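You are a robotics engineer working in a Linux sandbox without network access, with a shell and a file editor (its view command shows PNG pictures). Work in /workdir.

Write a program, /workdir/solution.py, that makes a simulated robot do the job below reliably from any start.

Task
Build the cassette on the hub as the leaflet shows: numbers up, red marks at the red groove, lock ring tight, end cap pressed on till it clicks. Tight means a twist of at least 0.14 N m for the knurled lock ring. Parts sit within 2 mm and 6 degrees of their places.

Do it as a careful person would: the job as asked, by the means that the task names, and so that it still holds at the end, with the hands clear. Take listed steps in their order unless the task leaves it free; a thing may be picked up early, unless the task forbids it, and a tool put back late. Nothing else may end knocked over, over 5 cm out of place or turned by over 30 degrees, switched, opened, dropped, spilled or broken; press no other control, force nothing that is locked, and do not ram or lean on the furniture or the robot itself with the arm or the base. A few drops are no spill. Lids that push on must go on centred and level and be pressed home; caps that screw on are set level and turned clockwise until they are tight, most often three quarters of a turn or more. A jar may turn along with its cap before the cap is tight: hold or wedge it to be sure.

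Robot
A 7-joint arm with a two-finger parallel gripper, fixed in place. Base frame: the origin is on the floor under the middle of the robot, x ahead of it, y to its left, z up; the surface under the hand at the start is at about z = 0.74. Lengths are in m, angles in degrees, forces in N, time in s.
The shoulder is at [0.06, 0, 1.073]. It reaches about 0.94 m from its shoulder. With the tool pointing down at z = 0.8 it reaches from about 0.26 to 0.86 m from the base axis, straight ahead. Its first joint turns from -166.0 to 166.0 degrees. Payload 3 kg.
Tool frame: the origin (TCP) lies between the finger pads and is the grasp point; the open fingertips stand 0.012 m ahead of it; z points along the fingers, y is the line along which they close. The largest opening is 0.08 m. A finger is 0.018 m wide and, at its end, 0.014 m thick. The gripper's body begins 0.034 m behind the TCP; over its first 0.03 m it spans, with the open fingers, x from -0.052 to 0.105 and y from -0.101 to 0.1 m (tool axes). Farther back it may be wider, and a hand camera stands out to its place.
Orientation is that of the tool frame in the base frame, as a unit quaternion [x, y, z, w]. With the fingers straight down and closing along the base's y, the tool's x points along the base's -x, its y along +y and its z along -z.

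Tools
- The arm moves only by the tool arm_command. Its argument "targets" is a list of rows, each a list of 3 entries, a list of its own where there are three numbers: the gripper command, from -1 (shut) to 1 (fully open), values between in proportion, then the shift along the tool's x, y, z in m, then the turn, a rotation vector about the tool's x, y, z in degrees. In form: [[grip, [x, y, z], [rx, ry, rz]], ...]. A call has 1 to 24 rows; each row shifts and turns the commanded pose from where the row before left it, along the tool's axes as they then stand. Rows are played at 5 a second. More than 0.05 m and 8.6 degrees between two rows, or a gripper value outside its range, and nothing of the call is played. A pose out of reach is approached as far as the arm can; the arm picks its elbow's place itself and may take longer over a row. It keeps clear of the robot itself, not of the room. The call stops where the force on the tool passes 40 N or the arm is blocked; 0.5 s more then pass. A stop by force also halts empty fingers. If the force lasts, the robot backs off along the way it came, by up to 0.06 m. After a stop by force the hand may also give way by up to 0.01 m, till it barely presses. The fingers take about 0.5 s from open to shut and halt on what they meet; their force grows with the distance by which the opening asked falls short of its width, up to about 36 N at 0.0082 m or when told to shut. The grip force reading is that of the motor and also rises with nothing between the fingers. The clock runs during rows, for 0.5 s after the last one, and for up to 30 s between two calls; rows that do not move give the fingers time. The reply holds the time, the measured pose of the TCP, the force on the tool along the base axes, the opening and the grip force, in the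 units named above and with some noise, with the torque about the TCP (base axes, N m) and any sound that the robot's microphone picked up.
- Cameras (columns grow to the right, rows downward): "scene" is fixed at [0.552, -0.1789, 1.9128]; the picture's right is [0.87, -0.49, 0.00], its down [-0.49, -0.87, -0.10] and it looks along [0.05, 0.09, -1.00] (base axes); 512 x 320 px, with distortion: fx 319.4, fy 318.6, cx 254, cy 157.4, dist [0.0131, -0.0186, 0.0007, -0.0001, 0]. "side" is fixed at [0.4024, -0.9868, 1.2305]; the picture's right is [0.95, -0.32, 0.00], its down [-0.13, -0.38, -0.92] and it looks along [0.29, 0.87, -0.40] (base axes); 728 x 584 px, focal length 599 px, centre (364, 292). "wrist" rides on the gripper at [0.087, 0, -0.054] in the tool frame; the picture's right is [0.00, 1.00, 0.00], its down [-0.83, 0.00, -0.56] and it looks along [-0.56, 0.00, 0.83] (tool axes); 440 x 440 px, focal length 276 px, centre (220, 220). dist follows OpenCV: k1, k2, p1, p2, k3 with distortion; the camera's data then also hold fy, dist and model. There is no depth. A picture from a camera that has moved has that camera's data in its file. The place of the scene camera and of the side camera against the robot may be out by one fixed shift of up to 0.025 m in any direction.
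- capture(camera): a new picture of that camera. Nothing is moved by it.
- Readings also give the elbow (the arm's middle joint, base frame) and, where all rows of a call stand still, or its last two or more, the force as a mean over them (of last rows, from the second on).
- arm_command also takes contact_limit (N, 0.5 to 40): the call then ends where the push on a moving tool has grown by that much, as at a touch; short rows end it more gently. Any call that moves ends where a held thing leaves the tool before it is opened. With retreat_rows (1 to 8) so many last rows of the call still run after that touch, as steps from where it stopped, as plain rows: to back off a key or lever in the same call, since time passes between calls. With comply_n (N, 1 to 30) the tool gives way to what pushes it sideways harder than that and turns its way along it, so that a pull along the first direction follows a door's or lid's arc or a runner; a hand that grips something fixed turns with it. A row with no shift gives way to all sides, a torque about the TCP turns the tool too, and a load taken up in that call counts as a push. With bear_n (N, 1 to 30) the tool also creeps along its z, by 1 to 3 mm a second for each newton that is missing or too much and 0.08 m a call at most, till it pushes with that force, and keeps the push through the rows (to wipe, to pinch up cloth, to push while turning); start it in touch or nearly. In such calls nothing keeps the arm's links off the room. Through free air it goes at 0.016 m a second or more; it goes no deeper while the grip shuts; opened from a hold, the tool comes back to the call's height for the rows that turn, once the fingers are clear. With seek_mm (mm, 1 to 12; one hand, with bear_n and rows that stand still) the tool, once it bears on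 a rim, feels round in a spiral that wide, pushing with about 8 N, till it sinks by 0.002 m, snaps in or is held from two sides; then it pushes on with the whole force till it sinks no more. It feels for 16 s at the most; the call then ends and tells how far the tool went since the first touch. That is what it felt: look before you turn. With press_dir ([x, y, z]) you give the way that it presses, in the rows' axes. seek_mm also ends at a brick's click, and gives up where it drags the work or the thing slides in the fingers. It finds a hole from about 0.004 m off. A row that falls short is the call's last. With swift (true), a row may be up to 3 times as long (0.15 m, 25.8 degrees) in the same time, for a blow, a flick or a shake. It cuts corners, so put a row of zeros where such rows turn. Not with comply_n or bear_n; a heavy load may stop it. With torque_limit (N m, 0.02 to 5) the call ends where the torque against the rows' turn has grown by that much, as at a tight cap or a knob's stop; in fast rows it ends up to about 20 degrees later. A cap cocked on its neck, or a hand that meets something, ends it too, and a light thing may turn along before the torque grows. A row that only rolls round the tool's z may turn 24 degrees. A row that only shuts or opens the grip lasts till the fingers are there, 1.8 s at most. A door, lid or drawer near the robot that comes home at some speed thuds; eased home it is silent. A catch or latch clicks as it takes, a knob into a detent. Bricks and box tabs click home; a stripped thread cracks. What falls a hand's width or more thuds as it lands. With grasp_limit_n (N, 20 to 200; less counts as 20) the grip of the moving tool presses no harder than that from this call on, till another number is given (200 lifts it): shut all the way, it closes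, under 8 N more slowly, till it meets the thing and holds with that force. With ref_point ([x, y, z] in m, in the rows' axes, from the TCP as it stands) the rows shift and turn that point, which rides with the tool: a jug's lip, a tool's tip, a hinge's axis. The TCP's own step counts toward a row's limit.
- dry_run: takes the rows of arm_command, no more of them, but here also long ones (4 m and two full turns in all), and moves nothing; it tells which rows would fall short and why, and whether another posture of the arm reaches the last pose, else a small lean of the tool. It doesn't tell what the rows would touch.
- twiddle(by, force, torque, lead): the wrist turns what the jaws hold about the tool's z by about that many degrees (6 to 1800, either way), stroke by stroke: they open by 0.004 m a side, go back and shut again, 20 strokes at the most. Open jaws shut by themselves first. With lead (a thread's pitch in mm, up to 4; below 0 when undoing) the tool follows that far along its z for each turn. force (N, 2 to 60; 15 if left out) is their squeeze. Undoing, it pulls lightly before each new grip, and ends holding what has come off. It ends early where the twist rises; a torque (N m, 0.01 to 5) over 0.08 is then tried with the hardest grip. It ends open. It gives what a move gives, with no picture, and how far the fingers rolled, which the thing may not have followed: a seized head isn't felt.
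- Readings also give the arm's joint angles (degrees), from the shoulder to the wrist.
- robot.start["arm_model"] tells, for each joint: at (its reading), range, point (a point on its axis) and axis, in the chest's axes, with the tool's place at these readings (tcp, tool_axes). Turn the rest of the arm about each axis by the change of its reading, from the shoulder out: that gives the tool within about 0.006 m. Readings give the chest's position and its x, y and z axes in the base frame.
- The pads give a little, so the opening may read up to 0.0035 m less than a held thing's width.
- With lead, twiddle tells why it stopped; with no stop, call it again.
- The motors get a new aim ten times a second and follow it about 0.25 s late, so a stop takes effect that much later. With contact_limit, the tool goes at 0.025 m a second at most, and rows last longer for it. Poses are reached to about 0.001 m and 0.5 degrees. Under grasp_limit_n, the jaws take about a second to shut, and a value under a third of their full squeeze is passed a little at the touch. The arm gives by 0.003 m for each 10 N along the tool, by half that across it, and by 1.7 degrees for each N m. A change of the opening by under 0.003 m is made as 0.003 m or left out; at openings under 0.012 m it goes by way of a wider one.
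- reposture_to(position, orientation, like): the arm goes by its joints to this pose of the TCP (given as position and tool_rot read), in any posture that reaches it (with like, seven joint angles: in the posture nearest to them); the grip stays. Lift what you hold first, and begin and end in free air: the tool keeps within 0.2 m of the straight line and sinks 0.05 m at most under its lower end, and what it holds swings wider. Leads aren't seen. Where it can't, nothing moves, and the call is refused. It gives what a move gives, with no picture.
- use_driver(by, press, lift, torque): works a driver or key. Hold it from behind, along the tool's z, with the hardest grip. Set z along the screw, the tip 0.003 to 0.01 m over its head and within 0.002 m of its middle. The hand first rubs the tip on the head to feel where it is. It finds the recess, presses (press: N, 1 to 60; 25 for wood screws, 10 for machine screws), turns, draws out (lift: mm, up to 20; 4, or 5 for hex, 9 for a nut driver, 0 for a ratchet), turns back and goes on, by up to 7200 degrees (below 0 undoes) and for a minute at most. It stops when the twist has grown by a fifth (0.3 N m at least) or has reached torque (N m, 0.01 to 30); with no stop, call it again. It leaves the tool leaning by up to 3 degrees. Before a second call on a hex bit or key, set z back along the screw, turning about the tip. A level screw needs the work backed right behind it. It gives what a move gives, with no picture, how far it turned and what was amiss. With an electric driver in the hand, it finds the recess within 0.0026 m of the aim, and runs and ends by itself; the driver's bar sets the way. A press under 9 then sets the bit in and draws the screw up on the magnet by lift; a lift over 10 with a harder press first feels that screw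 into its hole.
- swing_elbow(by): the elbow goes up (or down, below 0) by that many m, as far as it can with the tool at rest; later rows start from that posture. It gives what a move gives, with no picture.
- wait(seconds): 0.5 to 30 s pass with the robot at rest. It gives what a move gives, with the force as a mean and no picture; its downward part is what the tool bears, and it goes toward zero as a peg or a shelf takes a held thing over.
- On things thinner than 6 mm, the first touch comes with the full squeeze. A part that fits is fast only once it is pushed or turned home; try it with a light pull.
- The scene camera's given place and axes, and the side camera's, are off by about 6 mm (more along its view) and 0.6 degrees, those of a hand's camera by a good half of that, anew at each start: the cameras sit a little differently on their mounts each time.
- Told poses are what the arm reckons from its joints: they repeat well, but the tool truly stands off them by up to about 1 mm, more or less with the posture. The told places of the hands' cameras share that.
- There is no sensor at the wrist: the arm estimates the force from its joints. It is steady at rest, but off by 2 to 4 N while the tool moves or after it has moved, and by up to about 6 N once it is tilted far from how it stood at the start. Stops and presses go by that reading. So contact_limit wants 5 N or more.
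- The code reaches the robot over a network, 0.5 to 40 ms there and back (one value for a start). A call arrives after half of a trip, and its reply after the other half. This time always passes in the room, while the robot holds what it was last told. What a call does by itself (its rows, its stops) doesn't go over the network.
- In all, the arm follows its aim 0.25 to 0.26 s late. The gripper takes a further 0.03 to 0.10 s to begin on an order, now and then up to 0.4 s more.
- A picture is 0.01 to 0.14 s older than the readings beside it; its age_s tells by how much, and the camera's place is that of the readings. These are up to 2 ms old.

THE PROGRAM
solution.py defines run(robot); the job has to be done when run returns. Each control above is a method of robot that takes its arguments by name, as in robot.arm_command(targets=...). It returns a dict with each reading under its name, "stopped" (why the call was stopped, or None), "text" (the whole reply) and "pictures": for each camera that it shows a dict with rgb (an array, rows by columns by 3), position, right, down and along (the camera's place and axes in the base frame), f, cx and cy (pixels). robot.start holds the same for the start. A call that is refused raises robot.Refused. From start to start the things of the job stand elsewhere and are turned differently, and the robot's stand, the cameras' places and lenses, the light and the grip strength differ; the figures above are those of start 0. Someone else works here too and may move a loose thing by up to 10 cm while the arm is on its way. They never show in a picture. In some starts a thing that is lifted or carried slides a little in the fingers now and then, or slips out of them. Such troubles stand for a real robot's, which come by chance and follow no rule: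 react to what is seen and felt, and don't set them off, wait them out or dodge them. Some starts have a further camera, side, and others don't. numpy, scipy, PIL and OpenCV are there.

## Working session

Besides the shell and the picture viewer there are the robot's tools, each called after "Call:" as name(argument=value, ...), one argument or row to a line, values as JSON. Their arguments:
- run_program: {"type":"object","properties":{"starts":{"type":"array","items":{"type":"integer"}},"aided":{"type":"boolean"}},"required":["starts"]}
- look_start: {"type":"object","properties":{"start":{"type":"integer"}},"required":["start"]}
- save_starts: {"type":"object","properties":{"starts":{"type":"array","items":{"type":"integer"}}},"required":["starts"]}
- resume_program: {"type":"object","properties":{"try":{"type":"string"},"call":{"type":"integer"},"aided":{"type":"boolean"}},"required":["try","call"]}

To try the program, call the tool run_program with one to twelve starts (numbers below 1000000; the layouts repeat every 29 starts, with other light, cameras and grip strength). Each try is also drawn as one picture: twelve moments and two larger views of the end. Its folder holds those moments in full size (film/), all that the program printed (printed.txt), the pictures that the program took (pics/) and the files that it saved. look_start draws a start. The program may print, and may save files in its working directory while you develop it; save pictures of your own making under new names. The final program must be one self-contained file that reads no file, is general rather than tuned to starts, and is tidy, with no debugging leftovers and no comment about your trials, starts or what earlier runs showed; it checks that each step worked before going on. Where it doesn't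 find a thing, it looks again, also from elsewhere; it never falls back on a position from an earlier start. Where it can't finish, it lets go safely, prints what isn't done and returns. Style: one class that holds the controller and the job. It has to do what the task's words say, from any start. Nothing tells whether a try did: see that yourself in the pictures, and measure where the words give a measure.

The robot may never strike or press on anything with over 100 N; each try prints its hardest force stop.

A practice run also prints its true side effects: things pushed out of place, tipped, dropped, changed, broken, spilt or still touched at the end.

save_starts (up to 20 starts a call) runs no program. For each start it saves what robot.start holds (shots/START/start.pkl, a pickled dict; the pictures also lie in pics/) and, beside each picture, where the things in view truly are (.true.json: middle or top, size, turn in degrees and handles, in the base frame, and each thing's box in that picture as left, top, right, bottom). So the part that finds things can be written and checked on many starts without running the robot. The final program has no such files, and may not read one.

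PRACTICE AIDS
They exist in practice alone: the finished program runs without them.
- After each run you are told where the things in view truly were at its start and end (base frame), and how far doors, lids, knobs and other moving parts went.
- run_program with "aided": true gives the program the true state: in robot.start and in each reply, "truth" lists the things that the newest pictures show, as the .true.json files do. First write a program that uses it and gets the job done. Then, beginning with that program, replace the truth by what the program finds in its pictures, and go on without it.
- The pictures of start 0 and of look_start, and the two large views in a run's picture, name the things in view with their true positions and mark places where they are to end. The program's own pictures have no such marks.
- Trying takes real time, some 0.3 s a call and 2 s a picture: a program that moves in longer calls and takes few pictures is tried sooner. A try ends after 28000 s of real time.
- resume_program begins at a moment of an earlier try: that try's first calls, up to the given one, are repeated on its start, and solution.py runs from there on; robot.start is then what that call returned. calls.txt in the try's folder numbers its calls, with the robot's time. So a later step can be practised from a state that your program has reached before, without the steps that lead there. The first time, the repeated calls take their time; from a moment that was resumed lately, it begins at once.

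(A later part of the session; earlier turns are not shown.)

```bash
cd /workdir && sed -n 1,400p src/g_job.py
```

```text
# ---------------------------------------------------------------- the controller and the job

TRAVEL = HUB_RIM + 90   # height of the fingers on the way between places

# Rounds of views over the table: azimuth, distance from the shoulder, the hand's yaw against the azimuth, its pitch.
SURVEYS = [[(azimuth, 570, 0, 18) for azimuth in (28, -8, -42)],
           [(azimuth, 640, 180, 30) for azimuth in (-40, -8, 24)],
           [(azimuth, 480, 0, 25) for azimuth in (50, 12, -26, -62)]]


class CassetteBuilder:
    """Drives the arm through the leaflet's steps and checks each of them in the wrist camera."""

    def __init__(self, robot):
        self.robot = robot
        start, model = robot.start, robot.start['arm_model']
        chest = pose_of(np.transpose(start['chest axes']), 1000 * np.array(start['chest position']))
        self.arm = Record(at=np.array(model['at']), range=np.array(model['range']),
                          axes=[chest[:3, :3] @ axis / norm(axis) for axis in model['axis']],
                          points=apply(chest, 1000 * np.array(model['point'])),
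                          tool=chest @ pose_of(np.transpose(model['tool_axes']), 1000 * np.array(model['tcp'])))
        self.read(start)
        self.aim = self.tool        # the commanded pose, from which rows count
        self.asked = 80.0           # the commanded opening
        self.mount = CAMERA_MOUNT
        self.steps = leaflet()
        self.done = 0
        self.rounds = 0
        self.sightings = []
        self.hub = self.table_hue = self.origin = None

    # ------------------------------------------------------------ controller

    def read(self, reply):
        self.reply = reply
        self.tool = pose_of(Rotation.from_quat(reply['tool_rot']).as_matrix(), 1000 * np.array(reply['position']))
        self.opening = 1000 * reply['opening']

    def play(self, rows, **limits):
        grip = float(np.clip(self.asked / 40 - 1, -1, 1))
        self.read(self.robot.arm_command(targets=[[grip, *row] for row in rows], **limits))
        if self.reply['stopped']:
            self.aim = self.tool
            print('    STOP', self.reply['stopped'], self.tool[:3, 3].round(1), self.reply['ft_force'])  #D
        if self.reply.get('heard'): print('    HEARD', self.reply['heard'])  #D
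        return not self.reply['stopped']

    def move(self, *goals, step=40.0, step_angle=8.0, **limits):
        """Goes straight from goal to goal; tells whether it got there without a stop."""
        rows, aims = [], [self.aim]
        for goal in goals:
            for pose in between(aims[-1], goal, step, step_angle):
                change = inv(aims[-1]) @ pose
                way, swing = change[:3, 3].round(1), turn_vector(change).round(1)
                rows.append([(way / 1000).tolist(), swing.tolist()])
                aims.append(aims[-1] @ shift(*way) @ turn(swing))
        self.aim = aims[-1]
        if all(self.play(rows[i:i + 24], **limits) for i in range(0, len(rows), 24)):
            return True
        return 'left the tool' in self.reply['stopped'] and self.move(goals[-1], step=step, **limits)

    def rise(self, by, **how):
        return self.move(shift(z=by) @ self.aim, **how)

    def jaws(self, opening):
        self.asked = opening
        self.play([[[0, 0, 0], [0, 0, 0]]] * 3)

    def hop(self, goal, joints):
        try:
            self.read(self.robot.reposture_to(position=(goal[:3, 3] / 1000).tolist(), like=joints.tolist(),
                                              orientation=Rotation.from_matrix(goal[:3, :3]).as_quat().tolist()))
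        except self.robot.Refused as e:
            print('    REFUSED', e, np.round(self.reply['joint angles']), joints.round())  #D
            return False
        if self.reply['stopped']: print('    STOP travel', self.reply['stopped'], self.tool[:3, 3].round(1))  #D
        self.aim = self.tool if self.reply['stopped'] else goal
        return not self.reply['stopped']

    def travel(self, goal):
        """Goes up to the travelling height and over to the goal, or to above it; tells whether it got there."""
        if self.aim[2, 3] < TRAVEL - 5 and not self.move(at_height(self.aim, TRAVEL), step=25):
            return False
        goal = at_height(goal, max(goal[2, 3], TRAVEL))
        joints = posture(self.arm, goal)[1]
        if joints is None:
            print('    no posture')  #D
            return False
        for most in (60, 30, 20):
            start = np.array(self.reply['joint angles'])
            hops = 1 + int(abs(joints - start)[1:6].max() / most)
            for between_joints in np.linspace(start, joints, hops + 1)[1:-1]:
                via = forward(self.arm, between_joints)[0]
                self.hop(at_height(via, max(via[2, 3], TRAVEL + 50)), between_joints)
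            if self.hop(goal, joints):
                return True
        return False

    def shoot(self):
        return self.robot.capture(camera='wrist')['pictures']['wrist'], self.tool, self.opening

    def look(self):
        return make_picture(*self.shoot(), self.mount)

    def view_of(self, place, distance, yaw, pitch):
        """The tool pose that has the place in the middle of the picture."""
        return shift(*place) @ pose_of((hand(yaw, pitch) @ self.mount)[:3, :3]) @ shift(z=-distance) @ inv(self.mount)

    def strain(self, tool):
        return posture(self.arm, tool)[0]

    def holds(self, part):
        return abs(self.opening - part.width) < 2.5

    # ------------------------------------------------------------ finding things

    def tour(self):
        """Shots of the table from the next round of viewpoints."""
        self.jaws(80)
        shots = []
        for azimuth, out, yaw, pitch in SURVEYS[self.rounds % len(SURVEYS)]:
            place = self.arm.points[0] * [1, 1, 0] + apply(turn(Z, azimuth), (out, 0, ON_PEG))
            if self.travel(self.view_of(place, 420, azimuth + yaw, pitch)):
                shots.append(self.shoot())
        self.rounds += 1
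        return shots

    def wanted(self):
        return list({part.name: part for part, _ in self.steps[self.done:]}.values())

    def take_stock(self, pictures):
        """Notes where the parts that are still wanted show."""
        self.sightings = sort_out([seen for picture in pictures for part in self.wanted()
                                   for seen in find(picture, part, part.lies_at,
                                                    on_plane(picture, picture.centre, ON_PEG), 360)
                                   if norm(seen.pose[:2, 3] - self.hub[:2, 3]) > 40])
        print('  stock', [(s.part.name[:3], *s.pose[:2, 3].round().astype(int).tolist(), round(float(s.score), 2)) for s in self.sightings])  #D

    def survey(self):
        self.take_stock([make_picture(*shot, self.mount) for shot in self.tour()])

    def get_bearings(self):
        """Calibrates the camera on the fingers, then finds the hub and the parts."""
        shots = []
        for _ in SURVEYS:
            shots += self.tour()
            narrow = []
            for opening in (45, 12):
                self.jaws(opening)
                narrow.append(self.shoot())
            self.mount, match = calibrate([make_picture(*shot) for shot in shots[-3:] + narrow])
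            print('cal', (inv(CAMERA_MOUNT) @ self.mount)[:3, 3].round(2), turn_vector(inv(CAMERA_MOUNT) @ self.mount).round(2), round(match, 2))  #D
            pictures = [make_picture(*shot, self.mount) for shot in shots]
            hubs = sort_out([seen for picture in pictures
                             for seen in find(picture, HUB, HUB_RIM, on_plane(picture, picture.centre, HUB_RIM), 240)])
            if match > 0.6 and any(self.measure_hub(seen.pose) for seen in hubs[:2]):
                self.table_hue = np.median([hue_of(picture.tones[:300]) for picture in pictures], (0, 1, 2))
                return self.take_stock(pictures)
        raise RuntimeError('the hub was not found')

    def hub_view(self, hub, side):
        """A close picture of the hub's top from one side, and the hub's pose in it."""
        tool = self.view_of(hub[:3, 3], 140, heading(hub[:3, 3] - self.arm.points[0]), 25)
        tool = shift(*apply(turn(Z, side), (45, 0, 0))) @ tool
        if not (self.move(tool) if norm((tool - self.aim)[:2, 3]) < 100 and self.aim[2, 3] < TRAVEL
                else self.travel(tool) and self.move(tool)):
            raise RuntimeError('the arm cannot look at the hub')
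        picture = self.look()
        return picture, self.hub_in(picture, hub, reach=6)

    def measure_hub(self, hub):
        """Sets the hub's pose from views all round it and one that faces its groove."""
        self.jaws(80)
        views = [self.hub_view(hub, side) for side in (60, 180, 300)]
        groove, _ = max((groove_angle(*view) for view in views), key=lambda found: found[1])
        views.append(self.hub_view(views[-1][1], groove))
        hub = level(np.mean([pose[:3, 3] for _, pose in views], 0))
        outlines = [(picture, hub_outline(picture, hub)) for picture, _ in views]
        hub = fit(outlines, hub, (3, 3, 3, 0.01, 0.01, 0.01), (2, 1.5, 1))
        groove, red = groove_angle(views[-1][0], self.hub_in(views[-1][0], hub))
        self.hub = level(hub[:3, 3], groove)
        print('hub', hub[:3, 3].round(2), 'groove %.1f red %.2f' % (groove % 360, red), [round(float(agreement(*view, hub)), 2) for view in outlines])  #D
        return red > 0.1 and np.mean([agreement(*view, hub) for view in outlines]) > 0.5

    @staticmethod
    def hub_in(picture, hub, part=None, reach=1.8):
        """The hub as this picture places it: the arm's own errors differ a little from posture to posture."""
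        hub = best_pose(picture, hub_outline(picture, hub, part), around(hub, reach, 0.3))
        return fit([(picture, hub_outline(picture, hub, part))], hub, (2, 2, 0.05, 0.01, 0.01, 0.01), (1.5, 1, 1))

    def locate(self, part):
        """Takes the best sighting of the part off the list; looks over the table again where there is none."""
        for _ in range(len(SURVEYS) + 1):
            for index, seen in enumerate(self.sightings):
                if seen.part is part:
                    return self.sightings.pop(index)
            self.survey()
        raise RuntimeError(f'the {part.name} was not found')

    # ------------------------------------------------------------ taking things

    def bulk(self, count):
        """The hub with so many parts on it, as cylinders."""
        return HUB_BULK + [(part.radius, top + 2) for part, top in self.steps[:count]]

    def choose_grip(self, seen, grips, count, elsewhere=()):
        """The grip that leaves the hand most room and the arm at ease, here and at the part's later poses."""
        part, best, least = seen.part, None, np.inf
        costs = []
        for grip in grips:
            tool = seen.pose @ grip
            room = clearance(tool, part.opening, self.hub, self.bulk(count))
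            cost = 2 * max(0, 1 - room / 25) ** 2 if room > 3 else np.inf
            if part.lies_at < ON_PEG:
                prints = box((-12, 12), (part.width / 2 + 9, part.opening / 2 + 20), (12, 12))
                prints = apply(tool, np.vstack([prints, prints * [1, -1, 1]])) * [1, 1, 0] + Z * (TABLE + 5)
                cost += 8 * (1 - bare(seen.picture, prints, self.table_hue).mean())
            costs.append(cost)
        for index in np.argsort(costs):
            cost, tool = costs[index], seen.pose @ grips[index]
            for pose in [tool, at_height(tool, TRAVEL)] + [other @ grips[index] for other in elsewhere]:
                cost += self.strain(pose) / 2 if cost < least - 0.01 else np.inf
            if cost < least:
                best, least = grips[index], cost
        if best is not None: print('  grip %s cost %.2f room %.0f yaw %.0f pitch %.0f' % (part.name, least, clearance(seen.pose @ best, part.opening, self.hub, self.bulk(count)), heading(-(seen.pose @ best)[:3, 0]), lean(best @ turn(X, 180))))  #D
        return best

    def home_in(self, seen, grip):
        """Brings the open fingers down to just over the part; gives its exact pose, or None if it is not there."""
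        part, pose = seen.part, seen.pose
        if not (self.travel(pose @ grip) and self.move(shift(z=30) @ pose @ grip, step=30)):
            return None
        picture = self.look()
        found = find(picture, part, pose[2, 3], pose[:3, 3], 15)
        if not found:
            print('    not at hover')  #D
            return None
        if part.round or part is GUARD:
            off = wrap(heading(found[0].pose[:3, 0]) - heading(pose[:3, 0]))
            found[0].pose = found[0].pose @ turn(Z, -off if part.round else -60 * round(off / 60))
        if abs(wrap(heading(found[0].pose[:3, 0]) - heading(pose[:3, 0]))) > 12:
            print('    mark differs')  #D
            self.sightings.insert(0, found[0])
            return None
        pose = fit([(picture, part.outline)], found[0].pose, (2, 2, 2, 0.01, 0.01, 0.01 if part.round else 2))
        dip = pose[2, 3] - apply(pose @ grip, [LOW_CORNER, LOW_CORNER * [-1, 1, 1]])[:, 2].min()
        self.move(shift(z=dip + 5) @ pose @ grip, step=15)
        picture = self.look()
        first = pose  #D
        pose = fit([(picture, part.outline)], pose, (2, 2, 1, 0.01, 0.01, 0.01 if part.round else 2))
        print('    hover', pose[:3, 3].round(1), 'd', (pose - seen.pose)[:3, 3].round(1), (pose - first)[:3, 3].round(1), 'sc %.2f %.2f' % (found[0].score, agreement(picture, part.outline, pose)))  #D
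        return pose if agreement(picture, part.outline, pose) > part.least else None

    def land(self, goal, slack):
        """Lowers the open fingers to the goal, again and with a corrected aim until they stand within the slack."""
        aim, over = goal, self.aim[2, 3] - goal[2, 3]
        for attempt in range(7):
            self.move(aim, step=2, contact_limit=8)
            off = apply(self.tool, LOW_CORNER) - apply(goal, LOW_CORNER)
            print('    down', apply(turn(Z, -heading(-goal[:3, 0])), off).round(1), 'F', self.reply['ft_force'])  #D
            if norm(off[:2]) < slack * (1 + attempt / 8) or attempt == 6:
                return
            aim = shift(*-0.6 * off[:2]) @ aim
            self.move(shift(z=over - 2) @ aim, step=4)

    def take(self, seen, grip):
        """Grips the part and lifts it; gives its pose in the tool's frame, or None."""
        part = seen.part
        self.jaws(part.opening)
        pose = self.home_in(seen, grip)
        if pose is None:
            return None
        self.land(pose @ grip, part.slack)
        if part.slide:
            self.move(shift(*apply(turn(Z, heading(-self.aim[:3, 0])), part.slide)) @ self.aim, step=0.5)
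        expected = inv(self.tool) @ pose
        self.origin = Record(tool=self.tool, seen=seen)
        seen.pose = pose
        self.jaws(part.squeeze)
        print('    op %.1f' % self.opening, self.reply['finger_force'])  #D
        if self.holds(part) and self.rise(8, step=2) and self.rise(25, step=15) and self.holds(part):
            held = self.in_hand(part, expected, self.look())
            if held is not None and lean(inv(expected) @ held) < 12:
                return held
        print('    take failed op %.1f' % self.opening)  #D
        self.put_back()
        return None

    def set_down(self, goal, opening):
        """Lowers what is held to the goal, or until it touches, and lets go."""
        if norm((goal - self.aim)[:2, 3]) < 5 or self.travel(goal):
            self.move(shift(z=12) @ goal, step=25)
        self.move(goal, step=2, contact_limit=6)
        self.jaws(opening)

    def put_back(self):
        """Returns a part that is still in the fingers to where it was taken from."""
        seen = self.origin.seen
        if self.opening > seen.part.squeeze + 2:
            print('    PUTBACK')  #D
            self.set_down(shift(z=0.5) @ self.origin.tool, seen.part.opening)
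        self.sightings.insert(0, seen)

    def in_hand(self, part, held, picture):
        """The held part's pose in the tool's frame as the picture shows it, wherever it has slid; or None."""
        play = (3, 3, 2, 0.01, 0.01, 0.01) if part.round else (3, 3, 3, 4, 4, 3)
        pivot = shift(*LOW_CORNER)
        slides = [picture.tool @ pivot @ shift(x, 0, z) @ turn(Y, swing) @ inv(pivot) @ held for x in range(-6, 7)
                  for z in range(-6, 9, 2) for swing in (range(0, 1) if part.round else range(-36, 37, 2))]
        poses = [fit([(picture, part.outline)], picture.tool @ held, play, (5, 4, 3, 2, 1.5)),
                 fit([(picture, part.outline)], best_pose(picture, part.outline, slides), play)]
        scores = agreement(picture, part.outline, poses)
        pose = poses[int(scores[1] > scores[0] + 0.04)]
        print('    held', (pose - picture.tool @ held)[:3, 3].round(1), turn_vector(pose @ inv(picture.tool @ held)).round(1), 'sc', scores.round(2), 'op %.1f' % self.opening)  #D
        return inv(picture.tool) @ pose if scores.max() > 0.3 else None

    # ------------------------------------------------------------ making room

    def free_spot(self, seen, grip):
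        """The nearest pose on bare table where the hand can take the part from above, past the finished stack."""
        spots = around(seen.pose, 200, 20)
        patch = np.vstack([circle(radius, TABLE - seen.pose[2, 3], 24)[:, :3] for radius in (5, 22, 38, 54)])
        for spot in sorted(spots, key=lambda spot: norm(spot - seen.pose)):
            points = apply(spot, patch)
            itself = norm(points[:, :2] - seen.pose[:2, 3], axis=1) < seen.part.radius + 12
            if (norm(spot[:2, 3] - self.hub[:2, 3]) > 160
                    and all(norm(spot[:2, 3] - other.pose[:2, 3]) > 75 for other in self.sightings)
                    and (bare(seen.picture, points, self.table_hue) | itself).all()
                    and self.strain(spot @ grip) + self.strain(at_height(spot @ grip, TRAVEL)) < 2):
                return spot
        return None

    def overview(self, seen):
        """The part as it shows now from straight above, with the table round it; None if it is not near there."""
        place = seen.pose[:3, 3]
        self.jaws(80)
        if not self.travel(self.view_of(place, 330, heading(place - self.arm.points[0]), 20)):
            return None
        found = find(self.look(), seen.part, seen.part.lies_at, place, 130)
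        return found[0] if found else None

    def make_room(self, part):
        """Moves the lock ring or end cap away from the hub, where the stack would keep the hand from it."""
        for _ in range(5):
            seen = self.overview(self.locate(part))
            if seen is None:
                continue
            if norm(seen.pose[:2, 3] - self.hub[:2, 3]) > 140:
                return self.sightings.insert(0, seen)
            grip = self.choose_grip(seen, part.slanted, self.done)
            spot = None if grip is None else self.free_spot(seen, grip)
            held = None if spot is None else self.take(seen, grip)
            if held is not None:
                print('    spot', spot[:3, 3].round())  #D
                self.set_down(shift(*(spot - seen.pose)[:2, 3], -0.5) @ self.origin.tool, part.opening)
                seen.pose = spot
            self.sightings = [seen] + [other for other in self.sightings if other.part is not part]
        raise RuntimeError(f'the {part.name} could not be moved clear of the hub')

    # ------------------------------------------------------------ the stack

    def best_turn(self, part, held):
        """How to turn the part on the hub: its mark to the groove, or else as suits the arm."""
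        if part.teeth:
            return np.eye(4)
        turns = [turn(Z, angle) for angle in range(0, 360, 60 if part is GUARD else 30)]
        return min(turns, key=lambda each: self.strain(self.hub @ each @ inv(held)))

    def sight(self, part, held, hub):
        """The hub's pose and the held part's pose in the tool, both from one picture."""
        picture = self.look()
        held = self.in_hand(part, held, picture) if self.holds(part) else None
        if held is None:
            return hub, None
        hub = self.hub_in(picture, hub, picture.tool @ held)
        r = inv(hub) @ picture.tool @ held  #D
        print('    sight', r[:3, 3].round(1), turn_vector(r).round(1), 'hub', (hub - self.hub)[:2, 3].round(1), 'q %.2f' % agreement(picture, hub_outline(picture, hub, picture.tool @ held), hub), 'e', (self.tool - self.aim)[:3, 3].round(1), 'F', self.reply['ft_force'])  #D
        return hub, held

    def thread_on(self, part, held):
        """Brings the held part down over the splines until they guide it; tells whether it is on them."""
        hub, twist = self.hub, self.best_turn(part, held)
        side = heading((twist @ inv(held))[:3, 1] if not part.pinched else -(twist @ inv(held))[:3, 0])

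        def tool(height, off=0.0, tilt=0.0):
            entry = turn(Z, side) @ shift(off, 0, height) @ turn(Y, tilt) @ turn(Z, -side)
            return shift(*bias) @ hub @ entry @ twist @ inv(held)

        bias = np.zeros(2)
        if not (self.travel(tool(0)) and self.move(tool(part.thickness + 24), step=20)):
            return False
        hub, held = self.sight(part, held, hub)
        extra = max(part.thickness - 1.8, 0) if part.teeth else 0
        for attempt in range(6):
            if held is None or not self.move(tool(extra + 6), step=5, contact_limit=12):
                return False
            hub, held = self.sight(part, held, hub)
            if held is None:
```

```bash
cd /workdir && sed -n 400,560p src/g_job.py; cat src/z_dbg.py mk.py dbg.py vw.py st.py ed.py
```

```text
            if held is None:
                return False
            if part is GUARD:
                self.move(tool(-33), step=5)
                hub, held = self.sight(part, held, hub)
                return held is not None and self.move(tool(-39), step=1)
            # The low side of the tilted bore dips outside the rim and is drawn against it; then the part is levelled.
            dip = extra - 0.4 - 0.3 * min(attempt, 2)
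            self.move(tool(extra + 5, 1.2, 5.5), tool(dip + 2.2, 1.2, 5.5), tool(dip + 2, -0.9, 5.5),
                      tool(dip - 0.5, -0.7), tool(1.0 if extra else -2.2, -0.2), step=1, step_angle=1.5)
            hub, held = self.sight(part, held, hub)
            if held is None:
                return False
            off = (self.tool @ held - hub)[:3, 3]
            if off[2] + 0.29 * lean(self.tool @ held) < extra + 0.8:
                return True
            print('    BLOCKED', apply(turn(Z, -side) @ inv(level((0, 0, 0), heading(hub[:3, 0]))), off).round(1))  #D
            bias = np.clip(bias - 0.6 * off[:2], -1, 1)
        return False

    def is_seated(self, part, top, twist=np.eye(4)):
        """Whether the part shows on the hub at the height of its seat."""
        picture = self.look()
        hub = self.hub_in(picture, self.hub) if top < 0 else self.hub
        outline = circle(part.radius, 0, 60) if part.round and top < 0 else part.outline
        tries = [around(hub @ shift(z=top) @ turn(Z, a), 1.2, 0.3) for a in (range(0, 60, 2) if part is GUARD else [0])]
        pose = fit([(picture, outline)], best_pose(picture, outline, tries),
                   (1.5, 1.5, 4, 0.5, 0.5, 0.01 if part.round else 2), (3, 2, 1.5))
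        off, score = inv(hub @ shift(z=top)) @ pose, agreement(picture, outline, pose)
        print('    seat', off[:3, 3].round(1), turn_vector(off).round(1), 'sc %.2f' % score, has_colour(picture, part, pose))  #D
        return score > 0.4 and abs(off[2, 3]) < (3 if part.round else 1.8) and norm(off[:2, 3]) < 2

    def stack(self, part, top):
        """Puts the guard, the shim, a spacer or a sprocket on the hub."""
        for _ in range(4):
            seen = self.locate(part)
            grip = self.choose_grip(seen, part.grips, self.done, [self.hub, self.hub] if part.teeth else [])
            held = None if grip is None else self.take(seen, grip)
            if held is None:
                continue
            if not self.thread_on(part, held):
                print('    NOTON op %.1f' % self.opening)  #D
                self.put_back()
                break  #D
                continue
            self.jaws(part.opening)
            self.move(at_height(self.aim, self.hub[2, 3] + 30), step=10)
            if self.is_seated(part, top):
                return
            break  #D
        raise RuntimeError(f'the {part.name} did not go on')

    # ------------------------------------------------------------ lock ring and end cap

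    def bring_over(self, part):
        """Takes the lock ring or end cap from above and holds it over the axle; gives its tool pose for each height."""
        self.make_room(part)
        seen = self.locate(part)
        grip = self.choose_grip(seen, part.grips, self.done)
        held = None if grip is None else self.take(seen, grip)
        if held is None:
            return None
        upright = at_height(self.hub, 0) @ turn(Z, -heading(self.hub[:3, 0])) @ hand(heading(self.hub[:3, 3] - self.arm.points[0]) + 45, 0)

        def tool(height):
            return shift(*hub[:3, 3] + Z * height - (upright @ held)[:3, 3]) @ upright

        hub = self.hub
        if not (self.travel(tool(0)) and self.move(tool(part.thickness + 38), step=20)):
            return None
        picture = self.look()
        held = self.in_hand(part, held, picture) if self.holds(part) else None
        if held is None:
            return None
        if part is LOCK_RING:
            hub = self.hub_in(picture, hub)
        else:
            top = shift(z=self.steps[self.done - 1][1])
            ring = best_pose(picture, LOCK_RING.outline, around(hub @ top, 1.8, 0.3))
            hub = fit([(picture, LOCK_RING.outline)], ring, (2, 2, 0.05, 0.01, 0.01, 0.01), (1.5, 1)) @ inv(top)
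        print('    axis', (hub - self.hub)[:2, 3].round(1))  #D
        return tool

    def screw_on(self, part, top):
        """Sets the lock ring level on its thread and turns it until it is tight."""
        for _ in range(3):
            tool = self.bring_over(part)
            if tool is None:
                continue
            self.move(tool(part.thickness + 4), step=5)
            self.move(tool(part.thickness), step=1, contact_limit=7)
            print('    ring at', (self.tool - tool(0))[:3, 3].round(1), self.reply['ft_force'])  #D
            self.jaws(part.opening)
            tight = 0
            for turns in range(14):
                self.move(tool(max(top + 0.5, part.thickness - 1 - turns)), step=2)
                self.read(self.robot.twiddle(by=360, lead=1.0, torque=0.25, force=20))
                self.aim, self.asked = self.tool, self.opening
                print('    tw', (self.tool - tool(0))[:3, 3].round(1), self.reply['stopped'], self.reply.get('fingers rolled'), self.reply.get('heard'))  #D
                tight = tight + 1 if 'torque asked' in (self.reply['stopped'] or '') else 0
                if tight == 2:
                    break
            self.jaws(60)
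            self.rise(35, step=15)
            if self.is_seated(part, top) and tight == 2:
                return
            break  #D
        raise RuntimeError('the lock ring is not tight')

    def press_on(self, part, top):
        """Presses the end cap on the axle until it clicks."""
        for _ in range(3):
            tool = self.bring_over(part)
            if tool is None:
                continue
            self.move(tool(top + 15), step=5)
            clicked = False
            for height in np.arange(top + 13, top - 10, -1.5):
                moved = self.move(tool(height), step=1)
                if clicked or not moved or self.reply['ft_force'][2] > 32:
                    break
                clicked = 'snap' in str(self.reply.get('heard'))
            print('    cap', (self.tool - tool(0))[:3, 3].round(1), round(height, 1), self.reply['ft_force'], clicked)  #D
            self.move(self.tool)
            self.jaws(part.opening + 10)
            self.rise(30, step=15)
            if self.is_seated(part, top) and clicked:
                return
            break  #D
        raise RuntimeError('the end cap did not click on')

    # ------------------------------------------------------------ the whole job

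    def build(self):
        try:
            self.get_bearings()
            for part in (LOCK_RING, END_CAP):
                self.make_room(part)
            for part, top in self.steps:
                print('*', part.name, self.reply['clock'])  #D
                action = self.screw_on if part is LOCK_RING else self.press_on if part is END_CAP else self.stack
                action(part, top)
                self.done += 1
        except (RuntimeError, self.robot.Refused) as trouble:
            print(f'Stopped: {trouble}. Not done:', ', '.join(part.name for part, _ in self.steps[self.done:]))
        else:
            print('The cassette is built: lock ring tight, end cap clicked on.')
        self.move(at_height(self.aim, max(self.aim[2, 3], TRAVEL + 40)))


def run(robot):
    CassetteBuilder(robot).build()


import pickle as _pk, sys as _sys, builtins as _b
_log = open('log.txt', 'w')
def print(*a, **k):
    _b.print(*a, **k, file=_log); _log.flush()
    if str(a[0]).startswith(('Stopped', 'The cassette')): _b.print(*a)
np.set_printoptions(suppress=True, linewidth=200)
_n = [0]
def _shoot(self):
    rep = self.robot.capture(camera='wrist')
    f = _sys._getframe(1)
    if f.f_code.co_name == 'look': f = f.f_back
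    name = 'c%03d_%02d_%s' % (_n[0], self.done, f.f_code.co_name); _n[0] += 1
    _pk.dump(dict(shot=rep['pictures']['wrist'], opening=self.opening, tool=self.tool, mount=self.mount, hub=self.hub, truth=rep.get('truth'), joints=self.reply['joint angles']), open(name + '.pkl', 'wb'))
    print('      [%s]' % name[:4], end='')
    return rep['pictures']['wrist'], self.tool, self.opening
CassetteBuilder.shoot = _shoot
import sys,glob,re
final=len(sys.argv)>1 and sys.argv[1]=='final'
s=''.join(open(f).read() for f in sorted(glob.glob('/workdir/src/[a-y]_*.py')))
if final:
    s=''.join(l for l in s.splitlines(True) if not l.rstrip().endswith('#D')).replace('Refused as e:','Refused:')
else: 
    open('/workdir/lib.py','w').write(s); s+=open('/workdir/src/z_dbg.py').read()
open('/workdir/solution.py','w').write(s); compile(s,'s','exec'); print(len(s.splitlines()),'lines')
from util import *
from lib import *
np.set_printoptions(precision=2,suppress=True,linewidth=200)
def pic(run,i):
    f=glob.glob(f'/workdir/runs/{run}/c{int(i):03d}_*.pkl')[0]; d=pickle.load(open(f,'rb'))
    sh=d['shot']; tool=d['tool'] if 'tool' in d else pose_of(Rotation.from_matrix(np.array([sh['right'],sh['down'],sh['along']]).T).as_matrix(),1000*np.array(sh['position']))@inv(CAMERA_MOUNT)
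    p=make_picture(sh,tool,d['opening'],d['mount']); p.d=d; return p
def draw(p,outline,pose,im=None,k=2,col=(0,255,0)):
    im=cv2.resize(p.d['shot']['rgb'],None,fx=k,fy=k,interpolation=cv2.INTER_CUBIC) if im is None else im
    for u in outline_pixels(p,outline,pose)[1]: cv2.circle(im,tuple((((u+.5)*k-.5)*16).round().astype(int)),16,col,-1,cv2.LINE_AA,4)
    return im
import sys
from util import *
def ims(run,ids,crop=(40,420,30,410)):
    out=[];lab=[]
    for i in ids:
        f=glob.glob(f'/workdir/runs/{run}/c{int(i):03d}_*.pkl')[0]; d=pickle.load(open(f,'rb'))
        out.append(d['shot']['rgb'][crop[0]:crop[1],crop[2]:crop[3]]); lab.append(run[:3]+run[9:]+' '+f.split('/')[-1][:-4])
    return out,lab
if __name__=='__main__':
    I=[];L=[]; cols=4; sc=1; crop=(40,420,30,410)
    for a in sys.argv[1:]:
        if a.startswith('cols='): cols=int(a[5:]); continue
        if a.startswith('sc='): sc=float(a[3:]); continue
        if a.startswith('crop='): crop=tuple(map(int,a[5:].split(','))); continue
        run,ids=a.split(':'); i,l=ims(run,ids.split(','),crop); I+=i;L+=l
    sheet('v',I,cols,sc,L)
import re,sys,glob,numpy as np
def vecs(l): return [np.array(x.split(),float) for x in re.findall(r'\[([-\d. ]+)\]',l)]
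for f in sorted(sum([glob.glob(f'runs/{a}*/log.txt') for a in sys.argv[1:]],[])):
    part=''
    for l in open(f):
        if l.startswith('*'): part=l[2:].strip()
        t=re.sub(r'\s*\[c\d+\]','',l).strip(); c=re.findall(r'\[c\d+\]',l)
        show=False
        if t.startswith('held'):
            v=vecs(t); show=np.linalg.norm(v[0])>1.6 or np.linalg.norm(v[1])>3 or v[2].max()<0.5
        if re.match('STOP|HEARD|REFUSED|BLOCKED|not at|mark diff|take fail|no post|Stopped|[A-Z]{4}',t) and 'snap' not in t and 'changed by as much' not in t: show=True
        if t.startswith('hover'): show=np.linalg.norm(vecs(t)[1][:2])>5
        if show: print(f[5:-8],part,c[-1] if c else '',t[:130])
def sub(f,a,b,n=1):
    p='/workdir/src/'+f; s=open(p).read(); assert s.count(a)>=1,(f,a[:60]); assert n!=1 or s.count(a)==1,('many',a[:60]); open(p,'w').write(s.replace(a,b))
def between(f,a,b,new):
    p='/workdir/src/'+f; s=open(p).read(); i=s.index(a); j=s.index(b,i+1) if b else len(s); open(p,'w').write(s[:i]+new+s[j:])
```

```bash
cd /workdir && cat runs/033_start15/log.txt; echo ------; tail -25 runs/033_start16/log.txt; echo -----; tail -30 runs/033_start13/log.txt; echo ----; tail -20 runs/033_start14/log.txt; ls runs/033_start15; ls shots
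```

```text
      [c000]      [c001]      [c002]      [c003]      [c004]cal [ 0.97 -1.05  3.95] [-0.12  0.11  0.12] 0.89
    no posture
Stopped: the arm cannot look at the hub. Not done: spoke guard, gold shim, 32T sprocket, spacer, 29T sprocket, spacer, 26T sprocket, spacer, 23T sprocket, spacer, 20T sprocket, spacer, 18T sprocket, spacer, 16T sprocket, spacer, 14T sprocket, 12T sprocket, lock ring, end cap
------
      [c144]    held [-0.3 -0.4  0.3] [-0. -0. -0.] sc [0.85 0.85] op 37.2
      [c145]    held [-0.3 -0.2  0.2] [-0. -0.  0.] sc [0.84 0.84] op 37.2
    axis [-0.   0.4]
    STOP stopped in row 3: the force on the tool changed by as much as was asked; the commanded pose now lies on the row's line, as far along as the tool got [600.4 -49.5 910.7] [-0.2, -0.7, 1.3]
    ring at [-0.6 -0.1 16.5] [-0.2, -0.7, 1.3]
    tw [-0.3 -0.3 10.4] None 360.0 None
    tw [-1.4 -1.  10.3] None 360.0 None
    tw [-0.6 -0.4  9.8] None 360.0 None
    tw [-0.5 -0.4  9. ] None 360.0 None
    tw [-0.9 -0.5  8.8] None 360.0 None
    tw [-0.8 -0.3  9.2] None 360.0 None
    tw [-0.7 -0.6 10.2] the twist at the wrist rose to the torque asked for 2.0 None
    tw [ 0.   0.2 10.1] the twist at the wrist rose to the torque asked for 2.0 None
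      [c146]    seat [ 0.5  0.3 -0.2] [-0. -0. -0.] sc 0.79 True
* end cap 796.0
      [c147]  grip end cap cost 0.73 room 17 yaw 15 pitch 0
      [c148]      [c149]    hover [433.2 -54.3 760.4] d [-0.2  0.2 -0.8] [-0.3  0.2 -0.1] sc 0.91 0.91
    down [ 0.7 -0.3  0.6] F [1.0, -2.1, 2.1]
    op 18.2 37.1
      [c150]    held [ 4.2  0.8 -1.6] [-0.  0. -0.] sc [0.83 0.82] op 18.2
      [c151]    held [ 2.2  1.9 -1.6] [-0.  0. -0.] sc [0.83 0.83] op 18.2
    axis [-0.6 -0.2]
    cap [ 0.6 -0.7 24.9] 13.7 [-5.4, -1.9, 23.4] False
      [c152]    seat [-0.9  1.6 -0.4] [-0.1  0.2  0. ] sc 0.48 True
Stopped: the end cap did not click on. Not done: end cap
-----
      [c021]    held [-0.1  0.1  0.2] [ 0.  0. -0.] sc [0.9 0.9] op 41.2
    sight [ 0.5 -0.4 26.1] [ -0.1  -0.1 149.9] hub [ 0.2 -0.2] q 0.81 e [-0.2  0.1  0.1] F [1.2, 0.0, 1.5]
      [c022]    held [-0.2  0.1  0.2] [ 0. -0.  0.] sc [0.84 0.84] op 41.2
    sight [ 0.3 -0.4  6.2] [  0.1  -0.1 149.9] hub [ 0.  -0.1] q 0.81 e [-0.3  0.4 -0. ] F [0.3, -0.6, 0.9]
      [c023]    held [ 0.1  0.1 -0.1] [ 0.  0. -0.] sc [0.86 0.86] op 41.2
    sight [ 0.2  0.3 -2.2] [ -0.4   0.  150. ] hub [-0.1  0.1] q 0.77 e [-0.2 -0.   0.1] F [0.0, 1.7, 0.8]
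      [c024]    seat [ 0.1 -0.1  0.8] [-0.   0.1  0. ] sc 0.60 True
* 32T sprocket 93.0
      [c025]      [c026]      [c027]  stock [('32T', 781, -305, 0.82), ('29T', 688, 55, 0.81), ('20T', 669, -488, 0.8), ('26T', 798, -461, 0.78), ('23T', 558, -11, 0.78), ('12T', 652, -376, 0.75), ('16T', 646, -263, 0.71), ('18T', 474, 182, 0.7), ('14T', 474, 70, 0.67), ('spa', 401, 123, 0.93), ('spa', 558, -394, 0.93), ('spa', 479, -84, 0.93), ('spa', 556, -243, 0.92), ('spa', 453, -14, 0.92), ('spa', 557, -320, 0.92), ('loc', 433, -179, 0.9), ('spa', 559, -469, 0.9), ('end', 469, -269, 0.89)]
  grip 32T sprocket cost 0.21 room 25 yaw -154 pitch 30
      [c028]      [c029]    hover [ 781.3 -305.6  765.3] d [ 0.1 -0.5 -1. ] [-0.  -0.  -0.2] sc 0.95 0.94
    down [0.2 0.  0.1] F [1.5, 1.2, -0.9]
    op 6.2 31.3
      [c030]    held [-0.2 -0.   0. ] [ 0. -0. -0.] sc [0.89 0.89] op 6.2
      [c031]    held [-0.   0.1 -0. ] [-0.1 -0.1  0. ] sc [0.81 0.81] op 6.2
    sight [ 0.2 -0.1 26.1] [ 0.   0.  -0.1] hub [0.3 0.2] q 0.78 e [0.1 0.3 0.3] F [1.2, 3.8, -1.6]
      [c032]    held [ 0.1 -0.1 -0.1] [ 0.   0.1 -0. ] sc [0.78 0.78] op 6.2
    sight [-0.1  0.1  5.6] [-0.  -0.1 -0.2] hub [0.1 0.1] q 0.69 e [-0.3 -0.1 -0.4] F [0.8, 3.2, -1.4]
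      [c033]    held [-0.  -0.  -0.1] [-0.1  0.   0. ] sc [0.81 0.81] op 6.2
    sight [ 0.  -0.1 -2. ] [-0.3 -0.1 -0.1] hub [0.1 0.2] q 0.71 e [-0.2 -0.1  0.1] F [0.7, 1.8, -1.5]
      [c034]    seat [ 0.1  0.2 -1.1] [ 0.   0.1 -0.3] sc 0.68 True
* spacer 150.2
  grip spacer cost 0.00 room 78 yaw -0 pitch 30
      [c035]      [c036]    hover [400.6 122.5 766.6] d [-0.9 -0.2  0.5] [ 0.   0.3 -0.5] sc 0.78 0.74
    down [-0.3  0.1  0.5] F [0.4, -1.0, 0.1]
    op 41.2 31.1
      [c037]    held [ 0.9 -0.6 -0.8] [0. 0. 0.] sc [0.79 0.79] op 41.2
    STOP travel the held thing left the tool; the commanded pose is now the measured one [401.1 122.4 979.9]
      [c038]    NOTON op 34.4
Stopped: the spacer did not go on. Not done: spacer, 29T sprocket, spacer, 26T sprocket, spacer, 23T sprocket, spacer, 20T sprocket, spacer, 18T sprocket, spacer, 16T sprocket, spacer, 14T sprocket, 12T sprocket, lock ring, end cap
----
    op 6.1 39.3
      [c031]    held [-0.1 -0.3  0.2] [ 0.2 -0.2 -0. ] sc [0.88 0.88] op 6.1
      [c032]    held [-0.  0.  0.] [-0.  0.  0.] sc [0.8 0.8] op 6.1
    sight [-0.1  0.2 26. ] [ 0.1 -0.3 -0.1] hub [0.1 0.3] q 0.77 e [0.2 0.1 0.2] F [0.5, 0.4, -2.6]
      [c033]    held [0. 0. 0.] [-0.  0.  0.] sc [0.81 0.81] op 6.1
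    sight [-0.3  0.   6.2] [ 0.1 -0.3  0. ] hub [0.1 0.2] q 0.68 e [ 0.4 -0.2  0.3] F [-0.6, -0.2, -2.6]
      [c034]    held [ 0. -0. -0.] [-0.   0.1  0. ] sc [0.82 0.82] op 6.1
    sight [-0.2 -0.3 -1.7] [-0.1  0.1  0. ] hub [0.1 0.1] q 0.73 e [-0.  -0.   0.5] F [-0.2, -1.1, -1.7]
      [c035]    seat [-0.1 -0.3 -0.5] [-0.   0.1  0.1] sc 0.68 True
* spacer 152.0
  grip spacer cost 0.00 room 77 yaw -0 pitch 30
      [c036]      [c037]    hover [526.6 250.6 767. ] d [0.6 1.6 1.2] [-0.3  0.1  0.2] sc 0.79 0.76
    down [ 0.3 -0.2  0.3] F [-0.2, -1.5, -0.3]
    op 41.2 38.6
      [c038]    held [-1.8 -0.8 -1.2] [-0. -0.  0.] sc [0.43 0.88] op 41.2
      [c039]    held [-0.7 -0.1  1. ] [-0.  0. -0.] sc [0.79 0.79] op 41.2
    sight [ 0.9 -0.1 27.6] [  -0.2    0.2 -180. ] hub [-0.   0.1] q 0.78 e [-0.4  0.2  0.3] F [0.3, -0.6, 0.5]
    STOP stopped in row 4: the held thing left the tool; the commanded pose is now the measured one [ 654.3 -149.4  912. ] [1.6, -0.7, 0.1]
      [c040]    NOTON op 34.3
Stopped: the spacer did not go on. Not done: spacer, 29T sprocket, spacer, 26T sprocket, spacer, 23T sprocket, spacer, 20T sprocket, spacer, 18T sprocket, spacer, 16T sprocket, spacer, 14T sprocket, 12T sprocket, lock ring, end cap
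c000_00_tour.pkl
c001_00_tour.pkl
c002_00_tour.pkl
c003_00_get_bearings.pkl
c004_00_get_bearings.pkl
calls.txt
film
film.png
log.txt
pics
printed.txt
solution.py
0
1
10
11
12
13
14
15
16
17
18
19
2
20
21
22
23
24
25
26
27
28
3
4
5
6
7
8
9
```

```bash
cd /workdir && python3 vw.py 033_start15:0,1,2 cols=3 crop=0,440,0,440 && cp tmp/v.png tmp/v15.png && python3 vw.py 033_start16:149,150,151,152 cols=4 && cp tmp/v.png tmp/v16.png; tail -30 runs/033_start16/calls.txt | cut -c1-400; cat util.py
```

```text
518 809.3 s arm_command
519 810.6 s arm_command
520 811.5 s arm_command
521 811.5 s capture
522 813.6 s arm_command
523 815.2 s reposture_to
524 816.1 s arm_command
525 816.1 s capture
526 817.5 s arm_command
527 818.4 s arm_command
528 819.3 s arm_command
529 820.2 s arm_command
530 821.1 s arm_command
531 822.0 s arm_command
532 822.9 s arm_command
533 823.8 s arm_command
534 824.7 s arm_command
535 825.6 s arm_command
536 826.5 s arm_command
537 827.4 s arm_command
538 828.4 s arm_command
539 829.3 s arm_command
540 830.2 s arm_command
541 831.1 s arm_command
542 832.0 s arm_command
543 832.7 s arm_command
544 834.0 s arm_command
545 834.9 s arm_command
546 834.9 s capture
547 835.8 s arm_command
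import pickle, json, numpy as np, cv2
def load(s): return pickle.load(open(f'/workdir/shots/{s}/start.pkl','rb'))
def save(name,rgb,scale=1,interp=cv2.INTER_CUBIC):
    if scale!=1: rgb=cv2.resize(rgb,None,fx=scale,fy=scale,interpolation=interp)
    cv2.imwrite(f'/workdir/tmp/{name}.png',rgb[...,::-1] if rgb.ndim==3 else rgb)
np.set_printoptions(precision=4,suppress=True,linewidth=200)
def ray(c,uv):
    uv=np.atleast_2d(np.array(uv,float))
    K=np.array([[c['f'],0,c['cx']],[0,c.get('fy',c['f']),c['cy']],[0,0,1]])
    n=cv2.undistortPoints(uv[:,None],K,np.array(c.get('dist',np.zeros(5)),float))[:,0]
    d=n[:,:1]*c['right']+n[:,1:]*c['down']+c['along']
    return d/np.linalg.norm(d,axis=1,keepdims=True)
def tri(obs):
    A=np.zeros((3,3));b=np.zeros(3)
    for c,uv in obs:
        d=ray(c,uv)[0];M=np.eye(3)-np.outer(d,d);A+=M;b+=M@c['position']
    return np.linalg.solve(A,b)
def onz(c,uv,z):
    d=ray(c,uv); return c['position']+d*((z-c['position'][2])/d[:,2])[:,None]
def proj(c,P):
    P=np.asarray(P,float)-c['position']
    x=P@c['right'];y=P@c['down'];z=P@c['along']
    x=x/z;y=y/z
    if 'dist' in c:
        k1,k2,p1,p2,k3=c['dist'];r=x*x+y*y;q=1+k1*r+k2*r*r+k3*r**3
        x,y=x*q+2*p1*x*y+p2*(r+2*x*x),y*q+p1*(r+2*y*y)+2*p2*x*y
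    return np.stack([c['f']*x+c['cx'],c.get('fy',c['f'])*y+c['cy']],-1)
def ortho(c,xy,z,half,res):
    n=int(round(2*half/res)); g=(np.arange(n)-(n-1)/2)*res
    X,Y=np.meshgrid(g,-g)
    uv=proj(c,np.stack([X+xy[0],Y+xy[1],np.full_like(X,z)],-1)).astype(np.float32)
    return cv2.remap(c['rgb'],uv[...,0],uv[...,1],cv2.INTER_CUBIC)
import glob
def caps(run):
    out={}
    for f in sorted(glob.glob(f'/workdir/runs/{run}/c[0-9]*.pkl')):
        d=pickle.load(open(f,'rb')); out[f.split('/')[-1][1:-4]]=list(d['pictures'].values())[0]
    return out
def sheet(name,ims,cols,scale=1,labels=None):
    ims=[cv2.resize(i,None,fx=scale,fy=scale,interpolation=cv2.INTER_CUBIC) if scale!=1 else i.copy() for i in ims]
    if labels:
        for i,l in zip(ims,labels): cv2.putText(i,str(l),(4,16),0,0.55,(255,255,0),1,cv2.LINE_AA)
    while len(ims)%cols: ims.append(np.zeros_like(ims[0]))
    save(name,np.vstack([np.hstack(ims[r:r+cols]) for r in range(0,len(ims),cols)]))
```

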